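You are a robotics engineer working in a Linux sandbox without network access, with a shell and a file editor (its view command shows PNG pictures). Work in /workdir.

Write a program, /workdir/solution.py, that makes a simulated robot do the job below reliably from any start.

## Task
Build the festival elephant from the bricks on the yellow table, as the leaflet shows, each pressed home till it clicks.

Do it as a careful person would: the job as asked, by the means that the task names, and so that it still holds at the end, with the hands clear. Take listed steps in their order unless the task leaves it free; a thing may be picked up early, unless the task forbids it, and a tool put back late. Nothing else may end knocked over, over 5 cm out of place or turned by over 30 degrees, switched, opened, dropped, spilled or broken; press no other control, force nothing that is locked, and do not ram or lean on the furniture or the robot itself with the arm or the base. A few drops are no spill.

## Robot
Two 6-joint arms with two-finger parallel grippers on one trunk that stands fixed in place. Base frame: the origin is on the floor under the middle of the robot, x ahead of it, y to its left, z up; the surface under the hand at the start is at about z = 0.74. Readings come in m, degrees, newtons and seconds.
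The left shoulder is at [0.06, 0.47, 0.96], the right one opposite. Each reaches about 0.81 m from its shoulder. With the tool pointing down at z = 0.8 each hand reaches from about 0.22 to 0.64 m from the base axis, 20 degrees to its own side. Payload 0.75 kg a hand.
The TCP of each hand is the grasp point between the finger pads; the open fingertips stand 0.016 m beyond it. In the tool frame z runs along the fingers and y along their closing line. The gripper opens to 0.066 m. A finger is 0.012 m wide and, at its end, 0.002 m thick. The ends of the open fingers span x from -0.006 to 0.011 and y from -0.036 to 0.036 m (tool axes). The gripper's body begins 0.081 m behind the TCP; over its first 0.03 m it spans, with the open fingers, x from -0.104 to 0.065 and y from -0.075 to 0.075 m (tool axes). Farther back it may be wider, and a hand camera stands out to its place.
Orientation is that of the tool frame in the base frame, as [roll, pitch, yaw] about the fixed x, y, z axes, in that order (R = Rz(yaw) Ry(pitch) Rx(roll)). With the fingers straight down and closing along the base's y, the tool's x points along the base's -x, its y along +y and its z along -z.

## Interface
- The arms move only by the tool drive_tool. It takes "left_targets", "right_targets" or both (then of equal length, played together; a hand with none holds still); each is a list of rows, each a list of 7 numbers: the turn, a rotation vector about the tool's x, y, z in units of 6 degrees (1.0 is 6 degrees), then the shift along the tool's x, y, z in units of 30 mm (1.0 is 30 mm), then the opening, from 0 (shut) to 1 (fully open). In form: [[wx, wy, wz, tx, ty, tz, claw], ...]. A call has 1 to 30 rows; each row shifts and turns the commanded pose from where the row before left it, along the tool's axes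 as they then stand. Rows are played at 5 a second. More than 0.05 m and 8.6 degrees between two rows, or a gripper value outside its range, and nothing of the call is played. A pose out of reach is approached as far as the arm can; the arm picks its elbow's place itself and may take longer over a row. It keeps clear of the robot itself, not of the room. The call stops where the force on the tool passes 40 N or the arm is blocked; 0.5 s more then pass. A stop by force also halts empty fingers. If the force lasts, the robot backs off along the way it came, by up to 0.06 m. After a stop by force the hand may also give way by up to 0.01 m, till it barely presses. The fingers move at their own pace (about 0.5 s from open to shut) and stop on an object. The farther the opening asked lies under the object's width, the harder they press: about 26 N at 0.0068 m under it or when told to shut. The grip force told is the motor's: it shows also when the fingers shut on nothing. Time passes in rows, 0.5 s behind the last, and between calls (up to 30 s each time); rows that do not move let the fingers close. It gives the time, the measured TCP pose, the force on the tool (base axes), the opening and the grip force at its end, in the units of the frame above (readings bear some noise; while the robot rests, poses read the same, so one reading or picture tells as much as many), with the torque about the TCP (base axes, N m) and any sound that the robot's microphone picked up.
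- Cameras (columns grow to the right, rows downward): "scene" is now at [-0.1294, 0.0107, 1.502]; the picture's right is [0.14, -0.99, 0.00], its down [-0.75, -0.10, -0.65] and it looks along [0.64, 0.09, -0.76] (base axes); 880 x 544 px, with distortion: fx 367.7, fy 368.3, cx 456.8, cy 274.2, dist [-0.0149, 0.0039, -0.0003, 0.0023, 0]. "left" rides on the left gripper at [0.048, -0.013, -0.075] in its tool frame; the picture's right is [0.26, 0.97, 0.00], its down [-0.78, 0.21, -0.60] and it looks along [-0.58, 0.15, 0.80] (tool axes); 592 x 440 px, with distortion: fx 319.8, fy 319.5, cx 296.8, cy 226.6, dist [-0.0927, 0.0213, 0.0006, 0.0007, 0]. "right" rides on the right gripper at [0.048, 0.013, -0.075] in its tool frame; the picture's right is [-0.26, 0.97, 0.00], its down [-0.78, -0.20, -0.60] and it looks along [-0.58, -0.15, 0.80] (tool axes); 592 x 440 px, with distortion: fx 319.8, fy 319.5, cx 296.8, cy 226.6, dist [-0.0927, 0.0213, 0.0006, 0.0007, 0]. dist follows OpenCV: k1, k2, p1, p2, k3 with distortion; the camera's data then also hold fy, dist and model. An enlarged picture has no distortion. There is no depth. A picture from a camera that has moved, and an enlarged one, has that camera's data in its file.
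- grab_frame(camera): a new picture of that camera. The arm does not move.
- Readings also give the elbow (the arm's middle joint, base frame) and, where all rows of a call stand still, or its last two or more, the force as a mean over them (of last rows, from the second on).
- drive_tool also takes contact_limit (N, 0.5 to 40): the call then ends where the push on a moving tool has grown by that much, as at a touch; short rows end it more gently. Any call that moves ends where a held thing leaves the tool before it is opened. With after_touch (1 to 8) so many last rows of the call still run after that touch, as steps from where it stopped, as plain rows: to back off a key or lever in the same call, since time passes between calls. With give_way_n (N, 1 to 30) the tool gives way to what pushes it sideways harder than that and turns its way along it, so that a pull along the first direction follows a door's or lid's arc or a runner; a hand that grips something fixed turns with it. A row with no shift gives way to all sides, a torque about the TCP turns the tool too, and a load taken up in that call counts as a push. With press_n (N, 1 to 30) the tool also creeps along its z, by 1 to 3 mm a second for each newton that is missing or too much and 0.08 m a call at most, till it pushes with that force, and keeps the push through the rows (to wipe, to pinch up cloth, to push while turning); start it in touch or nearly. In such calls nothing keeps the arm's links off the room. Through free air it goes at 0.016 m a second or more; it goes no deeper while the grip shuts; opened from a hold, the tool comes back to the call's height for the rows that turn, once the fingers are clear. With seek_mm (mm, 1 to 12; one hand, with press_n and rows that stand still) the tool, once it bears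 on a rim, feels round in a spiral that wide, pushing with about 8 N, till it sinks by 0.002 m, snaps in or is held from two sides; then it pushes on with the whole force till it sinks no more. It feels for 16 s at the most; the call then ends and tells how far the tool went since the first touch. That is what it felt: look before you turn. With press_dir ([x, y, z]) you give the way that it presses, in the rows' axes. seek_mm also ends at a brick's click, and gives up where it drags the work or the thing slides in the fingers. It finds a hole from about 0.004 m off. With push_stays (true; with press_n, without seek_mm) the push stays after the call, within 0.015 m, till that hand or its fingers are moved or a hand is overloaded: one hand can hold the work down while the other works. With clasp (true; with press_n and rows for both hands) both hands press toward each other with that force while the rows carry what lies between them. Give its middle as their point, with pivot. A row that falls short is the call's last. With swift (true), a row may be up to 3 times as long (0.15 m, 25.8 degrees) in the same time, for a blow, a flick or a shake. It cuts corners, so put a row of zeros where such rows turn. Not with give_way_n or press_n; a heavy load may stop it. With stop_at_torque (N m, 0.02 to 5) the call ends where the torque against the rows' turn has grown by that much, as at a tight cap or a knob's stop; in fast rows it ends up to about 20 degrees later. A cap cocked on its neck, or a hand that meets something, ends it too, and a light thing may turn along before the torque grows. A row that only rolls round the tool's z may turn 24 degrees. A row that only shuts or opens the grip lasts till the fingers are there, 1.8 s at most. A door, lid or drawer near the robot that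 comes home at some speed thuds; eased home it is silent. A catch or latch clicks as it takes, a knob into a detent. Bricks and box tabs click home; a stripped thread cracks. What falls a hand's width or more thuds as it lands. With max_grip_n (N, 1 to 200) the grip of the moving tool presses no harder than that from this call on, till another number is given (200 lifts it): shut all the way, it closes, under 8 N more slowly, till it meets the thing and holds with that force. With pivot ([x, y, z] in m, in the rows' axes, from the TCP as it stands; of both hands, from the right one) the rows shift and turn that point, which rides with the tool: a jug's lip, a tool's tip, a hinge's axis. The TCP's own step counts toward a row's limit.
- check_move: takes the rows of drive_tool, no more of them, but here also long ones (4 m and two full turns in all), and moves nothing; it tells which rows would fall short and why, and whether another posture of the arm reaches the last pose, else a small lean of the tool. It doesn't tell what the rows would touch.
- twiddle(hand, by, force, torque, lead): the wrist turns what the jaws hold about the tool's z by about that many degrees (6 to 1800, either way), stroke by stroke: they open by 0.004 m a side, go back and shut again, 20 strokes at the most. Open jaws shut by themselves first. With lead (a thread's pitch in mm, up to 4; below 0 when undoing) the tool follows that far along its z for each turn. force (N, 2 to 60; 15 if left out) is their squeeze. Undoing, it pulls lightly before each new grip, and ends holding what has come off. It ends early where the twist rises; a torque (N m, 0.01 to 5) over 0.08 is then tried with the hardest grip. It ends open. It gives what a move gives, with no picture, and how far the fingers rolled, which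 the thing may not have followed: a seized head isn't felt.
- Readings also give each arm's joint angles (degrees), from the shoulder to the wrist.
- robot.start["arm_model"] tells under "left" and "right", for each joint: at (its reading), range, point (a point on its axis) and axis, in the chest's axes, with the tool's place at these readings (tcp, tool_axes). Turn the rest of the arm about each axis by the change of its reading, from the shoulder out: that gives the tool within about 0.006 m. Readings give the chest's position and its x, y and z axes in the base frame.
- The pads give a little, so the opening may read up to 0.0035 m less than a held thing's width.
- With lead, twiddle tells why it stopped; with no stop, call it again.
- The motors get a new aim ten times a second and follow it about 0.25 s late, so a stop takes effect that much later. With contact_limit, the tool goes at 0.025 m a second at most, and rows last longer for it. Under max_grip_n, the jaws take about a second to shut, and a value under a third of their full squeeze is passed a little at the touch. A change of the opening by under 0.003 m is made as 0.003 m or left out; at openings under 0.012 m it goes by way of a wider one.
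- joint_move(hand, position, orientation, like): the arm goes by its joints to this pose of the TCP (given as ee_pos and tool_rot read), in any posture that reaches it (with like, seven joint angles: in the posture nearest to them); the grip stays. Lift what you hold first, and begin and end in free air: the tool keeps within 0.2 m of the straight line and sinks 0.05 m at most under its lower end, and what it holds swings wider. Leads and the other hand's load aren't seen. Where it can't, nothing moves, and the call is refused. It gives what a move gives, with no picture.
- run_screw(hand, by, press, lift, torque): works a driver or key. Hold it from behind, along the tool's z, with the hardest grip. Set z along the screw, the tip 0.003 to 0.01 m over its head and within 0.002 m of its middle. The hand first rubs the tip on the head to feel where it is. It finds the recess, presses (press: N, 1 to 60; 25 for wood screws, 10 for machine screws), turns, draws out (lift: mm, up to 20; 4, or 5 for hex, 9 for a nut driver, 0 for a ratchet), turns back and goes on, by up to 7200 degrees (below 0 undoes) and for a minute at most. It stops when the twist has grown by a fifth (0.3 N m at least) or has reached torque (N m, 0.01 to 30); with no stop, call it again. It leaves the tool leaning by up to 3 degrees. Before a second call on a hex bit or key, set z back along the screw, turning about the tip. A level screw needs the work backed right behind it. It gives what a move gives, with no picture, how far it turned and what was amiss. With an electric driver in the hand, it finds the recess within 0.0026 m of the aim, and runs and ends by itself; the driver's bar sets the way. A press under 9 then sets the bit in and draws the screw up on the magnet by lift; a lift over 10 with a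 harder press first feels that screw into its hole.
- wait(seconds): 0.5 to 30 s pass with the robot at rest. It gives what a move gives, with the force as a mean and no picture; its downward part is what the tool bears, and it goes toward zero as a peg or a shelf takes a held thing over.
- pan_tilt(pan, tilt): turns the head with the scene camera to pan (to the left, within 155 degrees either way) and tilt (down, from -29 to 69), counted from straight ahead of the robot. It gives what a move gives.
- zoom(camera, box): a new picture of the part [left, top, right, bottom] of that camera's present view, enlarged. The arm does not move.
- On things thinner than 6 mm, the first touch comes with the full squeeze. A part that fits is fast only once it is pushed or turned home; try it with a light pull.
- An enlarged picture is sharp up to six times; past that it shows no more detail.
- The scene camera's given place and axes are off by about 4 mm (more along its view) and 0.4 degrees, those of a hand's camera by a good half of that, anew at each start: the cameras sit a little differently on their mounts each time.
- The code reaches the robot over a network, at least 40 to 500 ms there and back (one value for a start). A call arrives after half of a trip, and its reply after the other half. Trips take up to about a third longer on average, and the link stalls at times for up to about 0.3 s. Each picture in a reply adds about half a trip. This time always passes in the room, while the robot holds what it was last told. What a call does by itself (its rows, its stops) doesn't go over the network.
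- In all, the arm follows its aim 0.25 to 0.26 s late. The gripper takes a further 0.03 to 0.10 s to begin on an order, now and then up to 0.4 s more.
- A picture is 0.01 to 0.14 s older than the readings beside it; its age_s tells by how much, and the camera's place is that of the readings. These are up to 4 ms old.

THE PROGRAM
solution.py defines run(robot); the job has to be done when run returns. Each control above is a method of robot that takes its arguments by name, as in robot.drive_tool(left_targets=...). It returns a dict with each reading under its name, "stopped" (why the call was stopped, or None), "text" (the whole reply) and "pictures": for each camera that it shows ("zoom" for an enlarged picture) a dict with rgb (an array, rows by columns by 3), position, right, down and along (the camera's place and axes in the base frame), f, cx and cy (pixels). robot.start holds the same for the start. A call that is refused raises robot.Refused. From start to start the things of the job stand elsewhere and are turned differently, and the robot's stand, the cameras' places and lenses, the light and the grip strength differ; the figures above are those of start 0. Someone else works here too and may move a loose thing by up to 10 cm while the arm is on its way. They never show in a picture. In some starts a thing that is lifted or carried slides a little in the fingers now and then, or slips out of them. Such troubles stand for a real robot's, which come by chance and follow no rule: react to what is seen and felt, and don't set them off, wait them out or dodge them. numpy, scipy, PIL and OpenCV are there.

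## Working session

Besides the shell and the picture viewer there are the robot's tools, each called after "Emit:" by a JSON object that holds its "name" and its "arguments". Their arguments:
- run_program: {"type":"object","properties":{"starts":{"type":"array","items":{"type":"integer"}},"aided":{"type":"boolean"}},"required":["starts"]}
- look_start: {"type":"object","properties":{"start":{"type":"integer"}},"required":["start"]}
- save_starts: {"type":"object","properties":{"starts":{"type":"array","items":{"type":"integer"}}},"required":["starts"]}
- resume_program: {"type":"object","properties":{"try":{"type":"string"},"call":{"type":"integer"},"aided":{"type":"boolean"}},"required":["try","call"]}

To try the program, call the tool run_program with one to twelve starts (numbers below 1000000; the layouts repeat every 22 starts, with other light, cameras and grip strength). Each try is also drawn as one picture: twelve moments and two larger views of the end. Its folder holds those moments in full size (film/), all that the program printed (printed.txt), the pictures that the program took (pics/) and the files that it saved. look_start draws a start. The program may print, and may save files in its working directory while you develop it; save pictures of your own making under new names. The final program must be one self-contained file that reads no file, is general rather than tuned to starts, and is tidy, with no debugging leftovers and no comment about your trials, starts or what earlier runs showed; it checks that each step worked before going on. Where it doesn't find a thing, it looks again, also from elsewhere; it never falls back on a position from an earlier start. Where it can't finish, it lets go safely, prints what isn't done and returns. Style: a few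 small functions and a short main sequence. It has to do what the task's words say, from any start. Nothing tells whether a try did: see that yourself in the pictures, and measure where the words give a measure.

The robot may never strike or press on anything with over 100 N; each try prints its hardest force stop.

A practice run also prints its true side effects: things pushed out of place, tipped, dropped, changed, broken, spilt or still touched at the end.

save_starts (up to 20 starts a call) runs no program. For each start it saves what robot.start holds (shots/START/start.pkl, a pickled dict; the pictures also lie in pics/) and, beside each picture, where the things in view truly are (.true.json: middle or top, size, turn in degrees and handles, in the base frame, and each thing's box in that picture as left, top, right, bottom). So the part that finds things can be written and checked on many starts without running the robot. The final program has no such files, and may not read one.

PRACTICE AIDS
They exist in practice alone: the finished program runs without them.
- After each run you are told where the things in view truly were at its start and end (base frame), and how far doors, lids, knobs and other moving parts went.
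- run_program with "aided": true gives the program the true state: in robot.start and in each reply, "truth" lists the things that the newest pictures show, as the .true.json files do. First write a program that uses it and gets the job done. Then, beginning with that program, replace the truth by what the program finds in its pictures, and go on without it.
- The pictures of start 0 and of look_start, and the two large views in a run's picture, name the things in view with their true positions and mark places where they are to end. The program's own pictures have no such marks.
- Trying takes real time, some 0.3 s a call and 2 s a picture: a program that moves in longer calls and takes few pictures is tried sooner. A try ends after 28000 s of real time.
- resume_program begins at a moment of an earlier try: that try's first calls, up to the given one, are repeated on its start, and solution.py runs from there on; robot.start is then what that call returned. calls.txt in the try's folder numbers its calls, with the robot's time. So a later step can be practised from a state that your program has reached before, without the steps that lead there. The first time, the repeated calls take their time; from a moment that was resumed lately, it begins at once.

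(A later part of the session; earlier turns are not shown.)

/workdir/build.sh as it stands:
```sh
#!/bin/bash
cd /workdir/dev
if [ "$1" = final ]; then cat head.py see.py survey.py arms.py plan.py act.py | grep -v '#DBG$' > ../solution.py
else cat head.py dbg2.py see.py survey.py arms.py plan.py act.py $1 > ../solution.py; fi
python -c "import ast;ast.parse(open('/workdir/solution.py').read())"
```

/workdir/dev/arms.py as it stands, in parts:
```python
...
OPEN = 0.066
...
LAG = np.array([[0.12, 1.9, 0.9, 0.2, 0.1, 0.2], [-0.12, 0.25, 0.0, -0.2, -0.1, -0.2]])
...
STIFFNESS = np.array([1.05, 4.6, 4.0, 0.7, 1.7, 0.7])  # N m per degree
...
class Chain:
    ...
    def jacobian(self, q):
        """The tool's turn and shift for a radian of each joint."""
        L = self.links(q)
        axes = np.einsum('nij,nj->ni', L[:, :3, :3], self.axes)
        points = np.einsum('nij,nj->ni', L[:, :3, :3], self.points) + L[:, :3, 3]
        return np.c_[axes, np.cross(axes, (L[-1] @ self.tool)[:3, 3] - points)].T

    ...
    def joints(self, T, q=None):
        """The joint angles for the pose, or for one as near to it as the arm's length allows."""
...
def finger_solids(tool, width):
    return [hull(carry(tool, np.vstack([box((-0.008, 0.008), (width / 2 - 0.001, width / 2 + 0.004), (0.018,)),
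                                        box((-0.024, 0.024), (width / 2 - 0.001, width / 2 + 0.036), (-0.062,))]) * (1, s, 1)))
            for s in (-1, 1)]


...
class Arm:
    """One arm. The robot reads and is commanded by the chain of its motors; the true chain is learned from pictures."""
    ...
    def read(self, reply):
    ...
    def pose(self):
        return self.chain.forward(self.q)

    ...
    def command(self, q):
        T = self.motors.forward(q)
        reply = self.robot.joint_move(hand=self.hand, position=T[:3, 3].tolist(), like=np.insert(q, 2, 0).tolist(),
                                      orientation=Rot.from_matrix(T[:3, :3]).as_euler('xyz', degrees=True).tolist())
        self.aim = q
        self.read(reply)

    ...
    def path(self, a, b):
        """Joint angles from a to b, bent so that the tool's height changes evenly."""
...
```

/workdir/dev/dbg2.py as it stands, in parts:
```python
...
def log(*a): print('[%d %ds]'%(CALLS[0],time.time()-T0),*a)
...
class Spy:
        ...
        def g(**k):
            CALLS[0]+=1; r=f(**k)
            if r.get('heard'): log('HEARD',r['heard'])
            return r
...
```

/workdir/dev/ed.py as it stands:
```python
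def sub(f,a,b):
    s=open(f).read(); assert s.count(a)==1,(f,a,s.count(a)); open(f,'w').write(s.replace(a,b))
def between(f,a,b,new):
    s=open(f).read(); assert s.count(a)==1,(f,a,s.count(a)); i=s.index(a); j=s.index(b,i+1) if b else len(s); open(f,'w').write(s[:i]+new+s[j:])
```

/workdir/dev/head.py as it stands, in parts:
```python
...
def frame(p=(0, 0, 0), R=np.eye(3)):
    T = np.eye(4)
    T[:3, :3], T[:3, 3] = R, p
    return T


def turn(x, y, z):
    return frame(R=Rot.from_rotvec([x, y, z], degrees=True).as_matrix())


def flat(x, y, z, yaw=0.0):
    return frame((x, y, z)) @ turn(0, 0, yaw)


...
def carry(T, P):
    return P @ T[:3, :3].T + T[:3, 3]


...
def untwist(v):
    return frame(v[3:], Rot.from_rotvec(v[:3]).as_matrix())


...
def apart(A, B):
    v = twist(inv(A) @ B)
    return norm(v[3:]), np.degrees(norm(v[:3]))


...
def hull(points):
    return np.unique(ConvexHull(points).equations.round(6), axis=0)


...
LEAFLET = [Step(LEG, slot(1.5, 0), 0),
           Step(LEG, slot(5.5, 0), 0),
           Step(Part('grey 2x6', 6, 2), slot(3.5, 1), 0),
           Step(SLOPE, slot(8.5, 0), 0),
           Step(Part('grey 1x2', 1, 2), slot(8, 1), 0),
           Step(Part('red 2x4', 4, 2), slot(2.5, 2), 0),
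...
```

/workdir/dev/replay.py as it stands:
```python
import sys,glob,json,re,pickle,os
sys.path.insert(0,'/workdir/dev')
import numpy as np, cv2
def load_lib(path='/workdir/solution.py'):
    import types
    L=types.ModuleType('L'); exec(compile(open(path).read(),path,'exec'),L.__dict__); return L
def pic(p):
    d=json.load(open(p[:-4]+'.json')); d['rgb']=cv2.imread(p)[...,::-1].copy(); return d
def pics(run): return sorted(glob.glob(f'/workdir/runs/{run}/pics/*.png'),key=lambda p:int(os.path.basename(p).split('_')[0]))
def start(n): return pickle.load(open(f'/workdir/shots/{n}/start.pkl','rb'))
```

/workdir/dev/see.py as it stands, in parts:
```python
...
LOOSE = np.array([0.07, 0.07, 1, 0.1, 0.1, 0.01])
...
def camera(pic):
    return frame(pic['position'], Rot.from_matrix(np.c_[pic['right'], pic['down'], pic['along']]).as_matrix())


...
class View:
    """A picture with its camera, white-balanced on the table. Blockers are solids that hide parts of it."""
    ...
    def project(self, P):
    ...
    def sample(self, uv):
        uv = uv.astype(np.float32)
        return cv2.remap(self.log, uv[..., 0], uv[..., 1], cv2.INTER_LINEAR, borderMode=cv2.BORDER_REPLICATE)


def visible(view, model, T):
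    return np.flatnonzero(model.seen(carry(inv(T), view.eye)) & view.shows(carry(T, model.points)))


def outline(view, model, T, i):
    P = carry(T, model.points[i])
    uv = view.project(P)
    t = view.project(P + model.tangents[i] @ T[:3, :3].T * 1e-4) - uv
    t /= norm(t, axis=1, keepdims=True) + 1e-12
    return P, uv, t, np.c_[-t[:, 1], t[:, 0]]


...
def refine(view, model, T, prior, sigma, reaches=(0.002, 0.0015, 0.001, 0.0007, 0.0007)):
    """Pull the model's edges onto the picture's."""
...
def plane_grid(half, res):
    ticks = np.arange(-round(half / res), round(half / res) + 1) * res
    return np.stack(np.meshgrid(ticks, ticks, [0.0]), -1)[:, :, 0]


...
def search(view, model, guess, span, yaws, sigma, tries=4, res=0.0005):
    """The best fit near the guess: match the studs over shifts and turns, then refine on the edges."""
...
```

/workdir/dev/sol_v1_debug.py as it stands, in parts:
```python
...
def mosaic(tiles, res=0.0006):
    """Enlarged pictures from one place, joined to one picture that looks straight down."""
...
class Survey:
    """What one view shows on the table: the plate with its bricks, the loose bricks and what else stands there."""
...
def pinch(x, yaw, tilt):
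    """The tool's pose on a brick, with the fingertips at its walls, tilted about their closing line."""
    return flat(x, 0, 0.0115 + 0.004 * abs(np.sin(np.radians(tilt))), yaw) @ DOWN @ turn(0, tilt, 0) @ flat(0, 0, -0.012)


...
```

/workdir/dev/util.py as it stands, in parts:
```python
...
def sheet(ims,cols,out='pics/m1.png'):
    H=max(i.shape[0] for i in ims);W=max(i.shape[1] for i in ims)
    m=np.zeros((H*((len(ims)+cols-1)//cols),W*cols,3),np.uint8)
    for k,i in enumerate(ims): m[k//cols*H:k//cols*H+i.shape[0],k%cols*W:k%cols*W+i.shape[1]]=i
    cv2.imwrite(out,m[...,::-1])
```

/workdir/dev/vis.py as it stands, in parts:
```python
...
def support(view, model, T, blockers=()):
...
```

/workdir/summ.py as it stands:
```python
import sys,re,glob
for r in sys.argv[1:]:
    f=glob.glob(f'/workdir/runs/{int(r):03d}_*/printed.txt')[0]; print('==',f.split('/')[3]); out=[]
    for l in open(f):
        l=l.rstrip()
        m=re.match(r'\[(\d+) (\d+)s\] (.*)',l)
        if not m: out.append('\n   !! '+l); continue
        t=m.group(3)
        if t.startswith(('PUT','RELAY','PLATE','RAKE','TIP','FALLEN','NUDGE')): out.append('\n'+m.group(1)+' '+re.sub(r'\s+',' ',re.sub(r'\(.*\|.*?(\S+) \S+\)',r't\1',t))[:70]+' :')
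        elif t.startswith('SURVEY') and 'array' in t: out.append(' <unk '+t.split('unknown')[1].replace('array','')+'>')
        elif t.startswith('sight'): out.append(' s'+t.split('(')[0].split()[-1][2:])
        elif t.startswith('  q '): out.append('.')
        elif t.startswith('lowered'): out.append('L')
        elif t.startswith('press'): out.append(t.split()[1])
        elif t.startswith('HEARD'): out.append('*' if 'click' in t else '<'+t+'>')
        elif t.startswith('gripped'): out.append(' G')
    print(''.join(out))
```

```bash
cd /workdir; python summ.py 19; sed -i 's/glob.glob(f.\(.*\)printed.txt.)\[0\]; print/XX/' /dev/null; python - <<'EOF'
s=open('/workdir/summ.py').read()
s=s.replace("for r in sys.argv[1:]:\n    f=glob.glob(f'/workdir/runs/{int(r):03d}_*/printed.txt')[0]; print","for f in [g for r in sys.argv[1:] for g in sorted(glob.glob(f'/workdir/runs/{r}*/printed.txt'))]:\n    print")
open('/workdir/summ.py','w').write(s)
EOF
python summ.py 019_start1; python - <<'EOF'
import sys; sys.path.insert(0,'/workdir/dev')
from replay import *
from util import sheet
def hp(run):
    P=[p for p in pics(run)[3:] if 'zoom' not in p and 'scene' not in p]; return P
A=hp('019_start1'); B=[p for p in hp('019_start2')]
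# last hand picture before each failure
print([os.path.basename(p) for p in A[-3:]])
n=[int(os.path.basename(p).split('_')[0]) for p in B]; print(n[-90:-55])
i=[k for k in range(len(n)-1) if 'right' in B[k]][-1]
EOF
```

```text
== 019_start2

12 RELAY grey 2x2 [ 0.59 -0.165] right t-20.0 [ 0.57 -0.284] : s85 s83 s78 G
38 PUT 0 grey 2x2 right [ 0.574 -0.285] cost 0.01 : s82 s83 s79 G....L.7.13.*19.
78 RELAY grey 2x2 [0.612 0.143] left t-20.0 [ 0.41 -0.06] : s85 s82 s8 s79 G
106 PUT 1 grey 2x2 right [ 0.401 -0.058] cost 0.05 : s83 s81 s78 s78 s8 s79 G.....L.7.13.*19.
155 RELAY grey 2x6 [0.484 0.313] left t0.0 [ 0.314 -0.044] : s88 s86 s86 G
181 PUT 2 grey 2x6 right [ 0.304 -0.04 ] cost 0.13 : s89 s88 s86 G....L.7.13.19.25.*31.
225 RELAY grey slope [0.399 0.023] left t0.0 [ 0.362 -0.012] : s8 s81 s79 G
251 PUT 3 grey slope right [ 0.361 -0.012] cost 0.30 : s75 s73 s72 G....L.7.*13.
289 RELAY grey 1x2 [0.369 0.426] left t0.0 [0.314 0.02 ] : s8 s8 s72 G
315 PUT 4 grey 1x2 right [0.312 0.021] cost 0.13 : s8 s77 s74 G.......L.*7.
360 RELAY red 2x4 [ 0.508 -0.056] right t-10.0 [ 0.458 -0.092] : s9 s87 s85 G
386 PUT 5 red 2x4 right [ 0.462 -0.09 ] cost 0.01 : s86 s85 s83 s83 s83 s84 G.....L.7.13.19.25.31.
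439 RELAY grey 2x4 [0.484 0.074] left t-10.0 [ 0.394 -0.028] : s85 s83 s81 G
465 PUT 6 grey 2x4 right [ 0.393 -0.029] cost 0.16 : s83 s8 s8 G......L.7*
   !! the right hand was stopped: stopped in row 1 (right hand): the force on the tool passed its limit at 73 N (the readings are from after the stop); the commanded pose is now the measured one <unk  [([ 0.443, -0.016])]>
   !! the grey 2x4 is not to be seen <unk  [([ 0.443, -0.016])]>
   !! the grey 2x4 is not to be seen <unk  [([ 0.443, -0.016])]>
   !! the grey 2x4 is not to be seen <unk  [([ 0.443, -0.016])]>
   !! the grey 2x4 is not to be seen <unk  [([ 0.443, -0.016])]>
   !! the grey 2x4 is not to be seen <unk  [([ 0.443, -0.016])]>
   !! the grey 2x4 is not to be seen <unk  [([ 0.443, -0.016])]>
   !! the grey 2x4 is not to be seen <unk  [([ 0.443, -0.016])]>
   !! the grey 2x4 is not to be seen <unk  [([ 0.443, -0.016])]>
   !! built 6
== 019_start1

12 PLATE right [ 0.504 -0.26 ] [-0.034 -0.04 0. ] [] : s94
32 PUT 0 grey 2x2 right [ 0.389 -0.091] cost 0.02 : s86 s86 s84 G.....L.7...L.7..L.7.*13.
92 PUT 1 grey 2x2 right [ 0.398 -0.172] cost 0.06 : s86 s86 s86 G....L.7.*13.
130 RELAY grey 2x6 [0.407 0.198] left t0.0 [0.314 0.02 ] : s86 s86 s86 G
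156 PUT 2 grey 2x6 right [0.314 0.021] cost 0.14 : s88 s85 s83 G.....L.7.13.19.*25.
201 RELAY grey slope [0.421 0.012] right t-10.0 [ 0.394 -0.028] : s84 s78 s78 G
227 PUT 3 grey slope right [ 0.397 -0.026] cost 0.00 : s84 s83 s82 G..
   !! the plate is not where it was seen
262 PUT 3 grey slope right [ 0.398 -0.025] cost 0.29 : s84 s84 s84 s81 s83 G...
   !! the plate is not where it was seen
304 PUT 3 grey slope right [ 0.4 -0.024] cost 0.75 : s84 s83 s82 s83 s81 s83 G..
   !! the plate is not where it was seen
345 PUT 3 grey slope right [ 0.401 -0.023] cost 0.15 : s84 s82 s85 G..
   !! the plate is not where it was seen
380 PUT 3 grey slope right [ 0.403 -0.022] cost 1.17 : s84 s85 s83 G..
   !! the plate is not where it was seen
415 PUT 3 grey slope right [ 0.404 -0.021] cost 1.87 : s85 s84 s84 s8 s84 G...
   !! the plate is not where it was seen
457 PUT 3 grey slope right [ 0.406 -0.02 ] cost 2.33 : s85 s84 s83 s84 G....L
   !! the plate is not where it was seen
499 PUT 3 grey slope right [ 0.407 -0.019] cost 0.05 : s84 s84 s84 G..
   !! the plate is not where it was seen
534 PUT 3 grey slope right [ 0.408 -0.019] cost 2.78 : s85 s84 s84 s81 s82 s84 G..
   !! the plate is not where it was seen
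   !! built 3
['591_right.png', '593_right.png', '596_right.png']
[454, 456, 475, 477, 479, 482, 502, 504, 506, 509, 511, 513, 516, 520, 523, 525, 527, 529, 548, 551, 554, 558, 561, 564, 567, 570, 583, 586, 589, 592, 596, 599, 602, 605, 617]sed: couldn't edit /dev/null: not a regular file
```

```bash
cd /workdir; grep -B12 -A3 "plate 0.48" runs/019_start2/printed.txt | cut -c1-130 | head -3; sed -n '/PUT 5/,/SURVEY/p' runs/019_start2/printed.txt | grep -E -A1 "press|lowered" | grep -v '^--' | cut -c1-120; python - <<'EOF'
import sys; sys.path.insert(0,'/workdir/dev')
from replay import *
from util import sheet
r='/workdir/runs/019_start'
import os
B=[p for p in pics('019_start2') if 'right' in p]; print([os.path.basename(p) for p in B[-40:]])
EOF
sed -n '488,497p' runs/019_start2/calls.txt
```

```text
[472 467s] off (0.9 0.7 1.7 | -0.1 0.4 0.0)
[473 467s] gripped 0.0308 (1.7 1.2 0.8 | 0.2 0.1 0.1)
[475 472s]   q 0.84 0.81 (0.6 0.7 69.5 | 0.9 0.2 -0.1) H (1.0 -1.3 2.7 | 0.4 -0.3 -0.0) F [ 3.   1.8 -0.7] creep (0.2 0.2 0.4 | 0.
[413 408s] lowered
[414 409s]   q 0.85 0.80 (0.1 0.2 3.5 | 0.8 -0.0 -0.0) H (1.9 -1.2 3.7 | 0.5 -0.4 0.1) F [-1.1 -1.1  5.1] creep (0.1 0.1
[415 411s] press 7
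[416 412s]   q 0.85 0.80 (0.1 0.2 3.4 | 0.7 0.0 0.1) H (1.9 -1.2 3.8 | 0.5 -0.3 0.1) F [1.2 0.  9.3] creep (0.1 0.0 0.2 
[417 414s] press 13
[418 415s]   q 0.84 0.81 (0.1 0.1 3.0 | 0.3 -0.2 -0.1) H (1.9 -1.3 3.8 | 0.2 -0.4 -0.0) F [ 1.  -0.9 15.1] creep (-0.1 0
[419 416s] press 19
[420 417s]   q 0.83 0.81 (-0.1 0.1 2.9 | 0.3 -0.1 -0.1) H (1.8 -1.4 3.9 | 0.1 -0.3 -0.1) F [ 4.1  0.9 18.9] creep (-0.1 
[421 419s] press 25
[422 420s]   q 0.83 0.80 (0.2 0.0 0.5 | 0.2 -0.9 -0.2) H (2.1 -1.5 4.0 | 0.0 -1.1 -0.2) F [ 3.2  2.5 21.8] creep (0.1 0.
[423 422s] press 31
[424 423s]   q 0.83 0.80 (0.1 0.1 0.4 | 0.3 -0.8 -0.1) H (2.1 -1.4 4.0 | 0.2 -1.0 -0.1) F [ 4.5  2.6 25.5] creep (0.2 0.
['523_right.png', '525_right.png', '527_right.png', '529_right.png', '561_right.png', '564_right.png', '567_right.png', '570_right.png', '596_right.png', '599_right.png', '602_right.png', '605_right.png', '630_right.png', '633_right.png', '636_right.png', '639_right.png', '663_right.png', '667_right.png', '670_right.png', '673_right.png', '697_right.png', '701_right.png', '704_right.png', '707_right.png', '731_right.png', '734_right.png', '738_right.png', '741_right.png', '765_right.png', '768_right.png', '772_right.png', '775_right.png', '799_right.png', '802_right.png', '806_right.png', '809_right.png', '833_right.png', '836_right.png', '839_right.png', '843_right.png']
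488 384.9 s grab_frame
489 385.8 s joint_move
490 385.9 s grab_frame
491 386.9 s joint_move
492 386.9 s grab_frame
493 391.5 s drive_tool
494 391.5 s grab_frame
495 392.4 s joint_move
496 393.2 s joint_move
497 394.1 s drive_tool
```

```bash
cd /workdir; python - <<'EOF'
import sys; sys.path.insert(0,'/workdir/dev')
from replay import *
from util import sheet
r='/workdir/runs/019_start'
sheet([pic(r+x+'.png')['rgb'] for x in ('1/pics/593_right','1/pics/596_right','2/pics/525_right','2/pics/527_right')],2)
EOF
ls runs/019_start1/pics | tail -40 | grep png | tr '\n' ' '
```

```text
573_zoom.png 576_right.png 578_right.png 580_right.png 582_right.png 584_right.png 586_right.png 589_right.png 591_right.png 593_right.png 596_right.png 607_scene.png 608_zoom.png 609_zoom.png 610_zoom.png 611_zoom.png 612_zoom.png 613_zoom.png 614_zoom.png 615_zoom.png 
```

View /workdir/pics/m1.png

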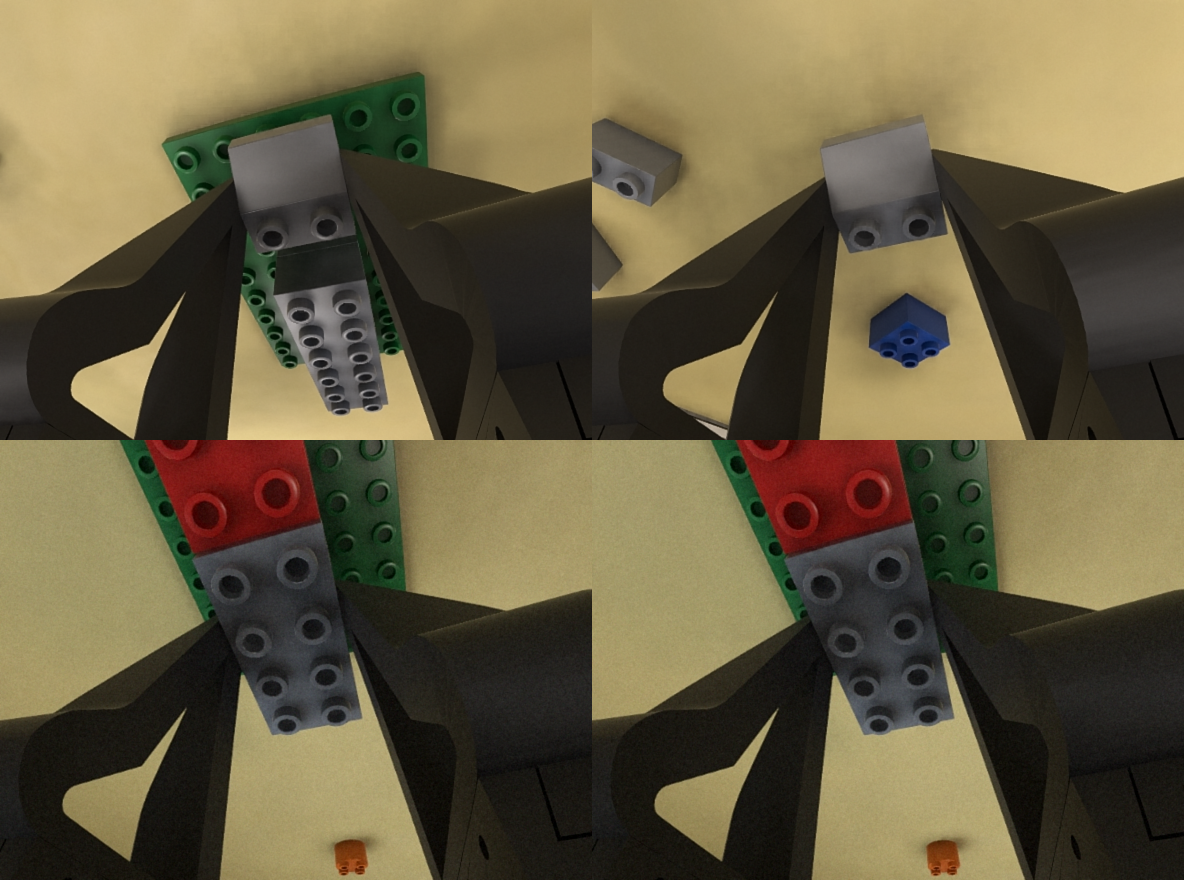

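```bash
cd /workdir; cat > res.py <<'EOF'
"""res.py START FILE : debug build + FILE, whose go(robot) runs with robot.start patched for a resume."""
import sys,pickle,subprocess,numpy as np
S=pickle.load(open(f'/workdir/shots/{int(sys.argv[1])}/start.pkl','rb'))
def plain(x):
    if isinstance(x,dict): return {k:plain(v) for k,v in x.items() if k not in('rgb','text','truth')}
    return np.asarray(x).tolist() if isinstance(x,(np.ndarray,list,tuple)) else x
extra='\nSTART0=%r\n'%plain(S)+open(sys.argv[2]).read()+'''
_run=run
def run(robot):
    robot=Spy(robot); robot.start=START0
    arms=[Arm(robot,h) for h in ('left','right')]
    r=robot.wait(seconds=0.5)
    for a in arms:
        a.read(r); a.aim=a.q; a.opening=OPEN if a.width>0.06 else 0 if r[a.hand+'_finger_force']>5 else a.width
    go(robot,arms)
'''
open('/workdir/dev/_extra.py','w').write(extra); subprocess.run(['/workdir/build.sh','_extra.py'])
EOF
cat > dev/r1.py <<'EOF'
def go(robot,arms):
    arm=arms[1]
    def tr():
        r=robot.grab_frame(camera='right')
        print([(t['name'][:22],t.get('middle')) for t in r['truth'] if 'red' in t['name'] or 'six' in t['name'] or 'plate' in t['name']])
    tr()
    lead=-arm.chain.jacobian(arm.q)[5]/STIFFNESS
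    rest=arm.q-LAG[1]; rest=np.where([0,1,1,0,0,0],rest,arm.q)
    for f in (25,31,37,43,49):
        try: arm.command(rest+lead*f)
        except Setback as e: print(e)
        print(f,arm.force,arm.clicks); tr()
EOF
python res.py 2 dev/r1.py
```

```text
(no output)
```

Emit:
{"name": "resume_program", "arguments": {"try": "019_start2", "call": 424, "aided": true}}

```text
start 2: the program ran to its end; ended at 339 s after 12 calls; force stops 0; side effects: elephant is still touched; picture: runs/020_start2/film.png
truly, at the start (base frame, m): green base plate middle [0.439, -0.247, 0.745], turned -105.0 degrees; grey two-by-two brick middle [0.599, 0.141, 0.752], turned 63.0 degrees; grey two-by-two brick middle [0.577, -0.164, 0.752], turned -54.0 degrees; grey two-by-six brick middle [0.474, 0.311, 0.752], turned 111.0 degrees; grey two-by-two sloped brick middle [0.569, 0.246, 0.752], turned -70.0 degrees; grey one-by-two brick middle [0.359, 0.421, 0.752], turned -140.0 degrees; red two-by-four brick middle [0.497, -0.056, 0.752], turned -106.0 degrees; grey two-by-four brick middle [0.474, 0.073, 0.752], turned -173.0 degrees; pink two-by-four brick middle [0.347, 0.184, 0.752], turned -22.0 degrees; grey two-by-two sloped brick middle [0.389, 0.022, 0.752], turned -11.0 degrees; blue two-by-two brick middle [0.624, 0.255, 0.752], turned 79.0 degrees; orange round brick middle [0.548, 0.055, 0.752], turned -28.0 degrees
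truly, at the end (base frame, m): green base plate middle [0.423, -0.249, 0.745], turned -107.0 degrees; grey two-by-two brick middle [0.428, -0.234, 0.758], turned 72.0 degrees; grey two-by-two brick middle [0.409, -0.295, 0.758], turned -18.0 degrees; grey two-by-six brick middle [0.418, -0.264, 0.777], turned 73.0 degrees; grey two-by-two sloped brick middle [0.569, 0.246, 0.752], turned -70.0 degrees; grey one-by-two brick middle [0.44, -0.196, 0.777], turned 162.0 degrees; red two-by-four brick middle [0.413, -0.28, 0.796], turned -108.0 degrees; grey two-by-four brick middle [0.474, 0.073, 0.752], turned -173.0 degrees; pink two-by-four brick middle [0.347, 0.184, 0.752], turned -22.0 degrees; grey two-by-two sloped brick middle [0.442, -0.188, 0.758], turned 72.0 degrees; blue two-by-two brick middle [0.624, 0.255, 0.752], turned 79.0 degrees; orange round brick middle [0.548, 0.055, 0.752], turned -28.0 degrees
[('green base plate', None), ('grey two-by-six brick', None), ('red two-by-four brick', None)]
[3 274s] HEARD click
25 [ 4.3  1.7 26.8] 1
[('green base plate', None), ('grey two-by-six brick', None), ('red two-by-four brick', None)]
31 [ 5.6  2.4 26.9] 1
[('green base plate', None), ('grey two-by-six brick', None), ('red two-by-four brick', None)]
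37 [ 7.5  1.9 33.7] 1
[('green base plate', None), ('grey two-by-six brick', None), ('red two-by-four brick', None)]
43 [ 7.4  3.2 34.5] 1
[('green base plate', None), ('grey two-by-six brick', None), ('red two-by-four brick', None)]
49 [ 5.8  2.8 26.9] 1
[('green base plate', None), ('grey two-by-six brick', None), ('red two-by-four brick', None)]
```

```bash
cd /workdir
cd dev; python - <<'EOF'
from ed import *
between('see.py','def quality(','def solve','''def support(view, uv, t, n):
    """From -1 to 1: whether the picture has an edge along t at these points."""
    across, along = (((view.sample(uv + d) - view.sample(uv - d)) ** 2).sum(-1) for d in (n, t))
    return (across - along) / (across + along + 0.004)


def quality(view, model, T, only=None):
    """From 0 to 1: how well the picture bears out the visible edges and stud rims (of one part only, if given)."""
    i = visible(view, model, T)
    i = i if only is None else i[model.owner[i] == only]
    if len(i) < 12:
        return 0.0
    _, uv, t, n = outline(view, model, T, i)
    s = support(view, uv[None], t, n)[0]
    return np.mean([s[k].sum() / (k.sum() + 5) for k in (model.ring[i], ~model.ring[i])])


''')
between('see.py','def locate(',None,'''def track(view, model, guess, reach, sigma, tries=2, res=0.0006):
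    """The best fit near a close guess: shift all its visible edges over the picture, then refine."""
    i = visible(view, model, guess)
    fits = [refine(view, model, guess, guess, sigma)]
    if len(i) > 12:
        P, _, t, n = outline(view, model, guess, i[::len(i) // 300 + 1])
        shifts = plane_grid(reach, res)
        score = support(view, view.project(P + shifts.reshape(-1, 1, 3) @ guess[:3, :3].T), t, n).mean(1)
        score = cv2.GaussianBlur(score.reshape(shifts.shape[:2]), (0, 0), 1)
        peaks = score == cv2.dilate(score, np.ones((5, 5)))
        for shift in shifts[peaks][np.argsort(-score[peaks])][:tries]:
            fits.append(refine(view, model, guess @ frame(shift), guess, sigma))
    return max(fits, key=lambda fit: fit.quality)


def locate(view, model, guess, reach):
    """The best fit within reach of the guess. While it is poor, the guess is slanted in other ways."""
    best = track(view, model, guess, 0.008, LOOSE)
    for k, slant in enumerate(((0, 0), (6, 0), (-6, 0), (0, 6), (0, -6))):
        if k == 0 or best.quality < 0.7:
            fit = search(view, model, guess @ turn(*slant, 0), reach, range(-12, 13, 2), LOOSE, 4)
            best = fit if fit.quality > best.quality else best
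    return best
''')
EOF
cd ..; ./build.sh; cd dev; cat > t23.py <<'EOF'
from replay import *
import time
L=load_lib(); np.set_printoptions(precision=2,suppress=True,linewidth=200)
rng=np.random.default_rng(0)
for run,n,bias in (('019_start1',1,[3.1,.7,.3,-7.6,1.4,1.4,14,4,4.2]),('019_start2',2,[-1.6,-1,2,4.6,.5,-3.1,16.7,1.1,3.4])):
    S=start(n); L.Arm.robot=None
    arm=L.Arm(type('R',(),{'start':S})(),'right'); arm.chain.bias=np.r_[np.radians(bias[:6]),np.array(bias[6:])/1000]
    built=[int(l.split('SURVEY')[1].split()[0]) for l in open(f'/workdir/runs/{run}/printed.txt') if 'SURVEY' in l]
    tiles=[];k=0;cnt=0; data=[]
    for p in pics(run)[3:]:
        kind=p.split('_')[-1][:-4]
        if kind=='scene': tiles=[]; continue
        if kind=='zoom':
            tiles.append(p)
            if len(tiles)==8: table=None; b=built[k]; k+=1
            continue
        if kind!='right' or k>(9 if n==1 else 14): continue
        if table is None: table=L.Survey(L.mosaic([pic(t) for t in tiles]),b)
        d=pic(p); told=L.camera(d)@L.inv(arm.mount); arm.q=arm.motors.joints(told); T=arm.pose
        step=L.LEAFLET[b]
        if L.norm(((table.plate@step.slot)-T)[:2,3])>0.02: continue
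        v=L.View(d,L.finger_solids(T,0.0304),T@L.inv(told))
        fs=[L.track(v,step.part.model,T@L.inv(L.pinch(0,y,0))@L.flat(0,0,0.002),0.004,L.NEAR) for y in (0,180)]; f=max(fs,key=lambda f:f.quality)
        v.blockers.append(L.hull(L.carry(f.pose,step.part.envelope*1.06)))
        t0=time.time(); g=L.locate(v,table.stage,table.plate,0.03); t1=time.time()
        res=[]
        for _ in range(4):
            G=g.pose@L.untwist(np.r_[rng.normal(0,.012,3),rng.normal(0,.002,2),rng.normal(0,.001)])
            h=L.track(v,table.stage,G,0.005,L.LOOSE); res.append((h.quality,L.apart(h.pose@step.slot,g.pose@step.slot)[0]*1000))
        t2=time.time()
        al=max(L.refine(v,table.stage,g.pose@L.flat(x,y,0),g.pose,L.LOOSE).quality for x,y in ((.016,0),(-.016,0),(0,.016),(0,-.016)))
        cnt+=1
        if cnt%4==0 or g.quality<0.75 or max(r[1] for r in res)>0.4: print(os.path.basename(p),b,'held %.2f plate %.2f alias %.2f'%(f.quality,g.quality,al),'z %.1f'%((L.inv(g.pose@step.slot)@f.pose)[2,3]*1000),np.array(res).T.ravel(),'%.2f %.2f'%(t1-t0,(t2-t1)/4))
EOF
python t23.py
```

```text
049_right.png 0 held 0.83 plate 0.89 alias 0.64 z 41.7 [0.89 0.89 0.68 0.89 0.01 0.01 2.75 0.02] 0.34 0.09
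055_right.png 0 held 0.81 plate 0.88 alias 0.66 z 7.4 [0.88 0.61 0.85 0.88 0.01 0.21 0.45 0.  ] 0.35 0.10
062_right.png 0 held 0.79 plate 0.87 alias 0.66 z 4.4 [0.63 0.87 0.87 0.74 1.59 0.02 0.02 2.04] 0.39 0.11
067_right.png 0 held 0.80 plate 0.87 alias 0.66 z 6.6 [0.87 0.65 0.87 0.6  0.01 1.47 0.   0.2 ] 0.39 0.11
072_right.png 0 held 0.79 plate 0.87 alias 0.66 z 4.4 [0.87 0.86 0.74 0.74 0.   0.   1.01 0.63] 0.35 0.10
079_right.png 0 held 0.81 plate 0.87 alias 0.65 z 6.7 [0.87 0.87 0.87 0.53 0.01 0.01 0.02 2.81] 0.34 0.10
082_right.png 0 held 0.79 plate 0.87 alias 0.66 z 3.4 [0.87 0.87 0.4  0.87 0.01 0.   1.97 0.01] 0.35 0.16
086_right.png 0 held 0.79 plate 0.87 alias 0.66 z 0.2 [0.87 0.87 0.68 0.87 0.   0.   2.16 0.  ] 0.37 0.10
114_right.png 1 held 0.83 plate 0.91 alias 0.90 z 71.5 [0.91 0.91 0.91 0.91 0.02 0.01 0.01 0.01] 0.39 0.10
118_right.png 1 held 0.78 plate 0.90 alias 0.81 z 15.4 [0.83 0.9  0.9  0.9  0.77 0.   0.01 0.02] 0.35 0.10
124_right.png 1 held 0.85 plate 0.90 alias 0.81 z 3.5 [0.89 0.9  0.9  0.11 0.16 0.01 0.01 7.46] 0.38 0.11
186_right.png 2 held 0.86 plate 0.83 alias 0.83 z 70.8 [0.78 0.81 0.83 0.83 2.28 1.64 0.05 0.09] 0.38 0.11
188_right.png 2 held 0.87 plate 0.82 alias 0.80 z 40.7 [0.82 0.82 0.82 0.82 0.1  0.07 0.07 0.07] 0.39 0.11
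193_right.png 2 held 0.88 plate 0.86 alias 0.84 z 6.6 [0.86 0.86 0.86 0.63 0.01 0.02 0.03 0.81] 0.39 0.11
199_right.png 2 held 0.88 plate 0.86 alias 0.84 z 3.8 [0.86 0.86 0.76 0.86 0.01 0.03 1.01 0.03] 0.38 0.11
205_right.png 2 held 0.88 plate 0.86 alias 0.83 z 0.5 [0.86 0.78 0.86 0.61 0.01 0.79 0.02 1.44] 0.39 0.10
207_right.png 2 held 0.88 plate 0.87 alias 0.83 z 0.4 [0.87 0.86 0.86 0.78 0.03 0.03 0.01 0.83] 0.38 0.11
262_right.png 3 held 0.69 plate 0.84 alias 0.49 z 70.8 [0.84 0.71 0.84 0.84 0.01 2.89 0.03 0.01] 0.50 0.14
264_right.png 3 held 0.71 plate 0.84 alias 0.55 z 41.1 [0.84 0.84 0.84 0.67 0.   0.   0.01 1.41] 0.54 0.16
304_right.png 3 held 0.68 plate 0.84 alias 0.50 z 69.3 [0.84 0.67 0.84 0.84 0.01 1.64 0.01 0.01] 0.52 0.19
350_right.png 3 held 0.69 plate 0.83 alias 0.49 z 70.2 [0.83 0.69 0.83 0.83 0.02 1.77 0.02 0.02] 0.55 0.16
354_right.png 3 held 0.76 plate 0.81 alias 0.52 z 15.9 [0.81 0.7  0.81 0.81 0.01 2.93 0.01 0.01] 0.32 0.17
057_right.png 0 held 0.80 plate 0.85 alias 0.63 z 15.9 [0.65 0.74 0.85 0.85 1.72 2.35 0.   0.01] 0.37 0.10
060_right.png 0 held 0.79 plate 0.85 alias 0.63 z 7.2 [0.85 0.85 0.53 0.85 0.01 0.   2.78 0.  ] 0.35 0.09
065_right.png 0 held 0.79 plate 0.84 alias 0.65 z 2.9 [0.84 0.84 0.66 0.84 0.   0.01 2.13 0.  ] 0.34 0.09
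067_right.png 0 held 0.76 plate 0.85 alias 0.64 z 1.1 [0.63 0.61 0.73 0.71 2.38 1.49 1.17 1.79] 0.47 0.09
069_right.png 0 held 0.77 plate 0.85 alias 0.64 z 0.3 [0.62 0.85 0.6  0.85 2.15 0.01 2.47 0.01] 0.35 0.09
144_right.png 1 held 0.78 plate 0.87 alias 0.75 z 5.4 [0.87 0.87 0.87 0.87 0.   0.   0.   0.  ] 0.43 0.10
150_right.png 1 held 0.79 plate 0.87 alias 0.76 z 3.5 [0.59 0.87 0.87 0.87 1.82 0.   0.01 0.01] 0.38 0.11
154_right.png 1 held 0.80 plate 0.86 alias 0.74 z 0.5 [0.86 0.86 0.86 0.86 0.01 0.01 0.01 0.01] 0.36 0.10
156_right.png 1 held 0.81 plate 0.86 alias 0.74 z 0.3 [0.61 0.86 0.86 0.86 0.89 0.   0.   0.  ] 0.39 0.11
214_right.png 2 held 0.88 plate 0.76 alias 0.74 z 40.8 [0.76 0.76 0.76 0.72 0.05 0.14 0.09 0.96] 0.37 0.11
217_right.png 2 held 0.85 plate 0.80 alias 0.78 z 15.6 [0.65 0.8  0.8  0.8  1.21 0.02 0.04 0.05] 0.36 0.10
224_right.png 2 held 0.86 plate 0.80 alias 0.76 z 3.2 [0.8  0.8  0.8  0.71 0.02 0.04 0.04 0.92] 0.38 0.10
226_right.png 2 held 0.86 plate 0.80 alias 0.76 z 3.1 [0.8  0.76 0.8  0.77 0.04 0.43 0.01 0.23] 0.38 0.11
230_right.png 2 held 0.86 plate 0.80 alias 0.76 z 1.7 [0.57 0.8  0.58 0.8  1.51 0.02 2.4  0.02] 0.39 0.11
232_right.png 2 held 0.87 plate 0.80 alias 0.74 z 0.2 [0.8  0.62 0.8  0.49 0.02 1.66 0.03 1.81] 0.37 0.11
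287_right.png 3 held 0.76 plate 0.85 alias 0.59 z 67.6 [0.85 0.85 0.85 0.85 0.02 0.01 0.01 0.01] 0.50 0.15
296_right.png 3 held 0.79 plate 0.83 alias 0.63 z 3.4 [0.83 0.83 0.83 0.83 0.01 0.02 0.01 0.01] 0.47 0.14
356_right.png 4 held 0.74 plate 0.80 alias 0.62 z 40.3 [0.8  0.8  0.8  0.8  0.01 0.01 0.01 0.02] 0.50 0.14
367_right.png 4 held 0.70 plate 0.80 alias 0.65 z 7.1 [0.8  0.8  0.8  0.8  0.01 0.01 0.01 0.02] 0.48 0.15
433_right.png 5 held 0.86 plate 0.80 alias 0.69 z 71.1 [0.8  0.8  0.8  0.8  0.03 0.03 0.02 0.03] 0.52 0.18
441_right.png 5 held 0.82 plate 0.79 alias 0.60 z 6.4 [0.79 0.65 0.79 0.79 0.02 1.74 0.04 0.02] 0.55 0.17
444_right.png 5 held 0.83 plate 0.81 alias 0.63 z 8.1 [0.81 0.81 0.81 0.81 0.04 0.02 0.02 0.03] 0.60 0.21
446_right.png 5 held 0.84 plate 0.80 alias 0.61 z 3.4 [0.53 0.8  0.8  0.8  1.91 0.01 0.02 0.01] 0.55 0.18
452_right.png 5 held 0.83 plate 0.80 alias 0.61 z 2.8 [0.48 0.8  0.8  0.8  1.21 0.02 0.03 0.03] 0.54 0.15
509_right.png 6 held 0.83 plate 0.81 alias 0.79 z 69.5 [0.81 0.81 0.75 0.81 0.01 0.02 1.92 0.01] 0.58 0.20
511_right.png 6 held 0.82 plate 0.82 alias 0.78 z 40.6 [0.82 0.82 0.82 0.82 0.01 0.01 0.01 0.02] 0.56 0.19
513_right.png 6 held 0.83 plate 0.79 alias 0.77 z 15.4 [0.79 0.79 0.79 0.65 0.02 0.02 0.02 2.45] 0.56 0.20
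520_right.png 6 held 0.78 plate 0.80 alias 0.80 z 7.3 [0.8  0.8  0.71 0.8  0.   0.01 1.36 0.01] 0.58 0.19
523_right.png 6 held 0.76 plate 0.80 alias 0.80 z 7.1 [0.8  0.8  0.8  0.8  0.11 0.03 0.02 0.02] 0.64 0.19
```

```bash
cd /workdir; grep -h -A1 "gripped" runs/019_start2/printed.txt runs/019_start1/printed.txt | grep -B0 -A0 " q " | cut -c1-70 | head -12; python - <<'EOF'
import sys; sys.path.insert(0,'/workdir/dev')
from replay import *
from util import sheet
r='/workdir/runs/019_start'
sheet([pic(r+x+'.png')['rgb'] for x in ('1/pics/114_right','1/pics/186_right','2/pics/509_right','2/pics/214_right')],2)
EOF
```

```text
[48 49s]   q 0.79 0.88 (1.5 7.8 70.5 | 0.6 -0.0 -0.1) H (0.9 -1.2 2.2 
--
[122 119s]   q 0.79 0.90 (0.4 4.9 70.2 | 0.8 -0.2 -0.2) H (1.1 -1.3 2.
--
[191 188s]   q 0.82 0.81 (1.8 1.9 72.0 | 0.2 -1.1 -0.4) H (0.9 -1.4 2.
--
[261 257s]   q 0.76 0.85 (-1.5 4.7 67.5 | 0.1 0.6 0.5) H (0.8 -1.4 0.3
--
[325 320s]   q 0.77 0.80 (-1.2 0.3 70.8 | 0.6 0.3 0.6) H (-0.5 -1.4 0.
--
[402 397s]   q 0.84 0.80 (1.7 -0.6 71.1 | 0.7 0.1 0.6) H (2.1 -1.4 3.5
--
```

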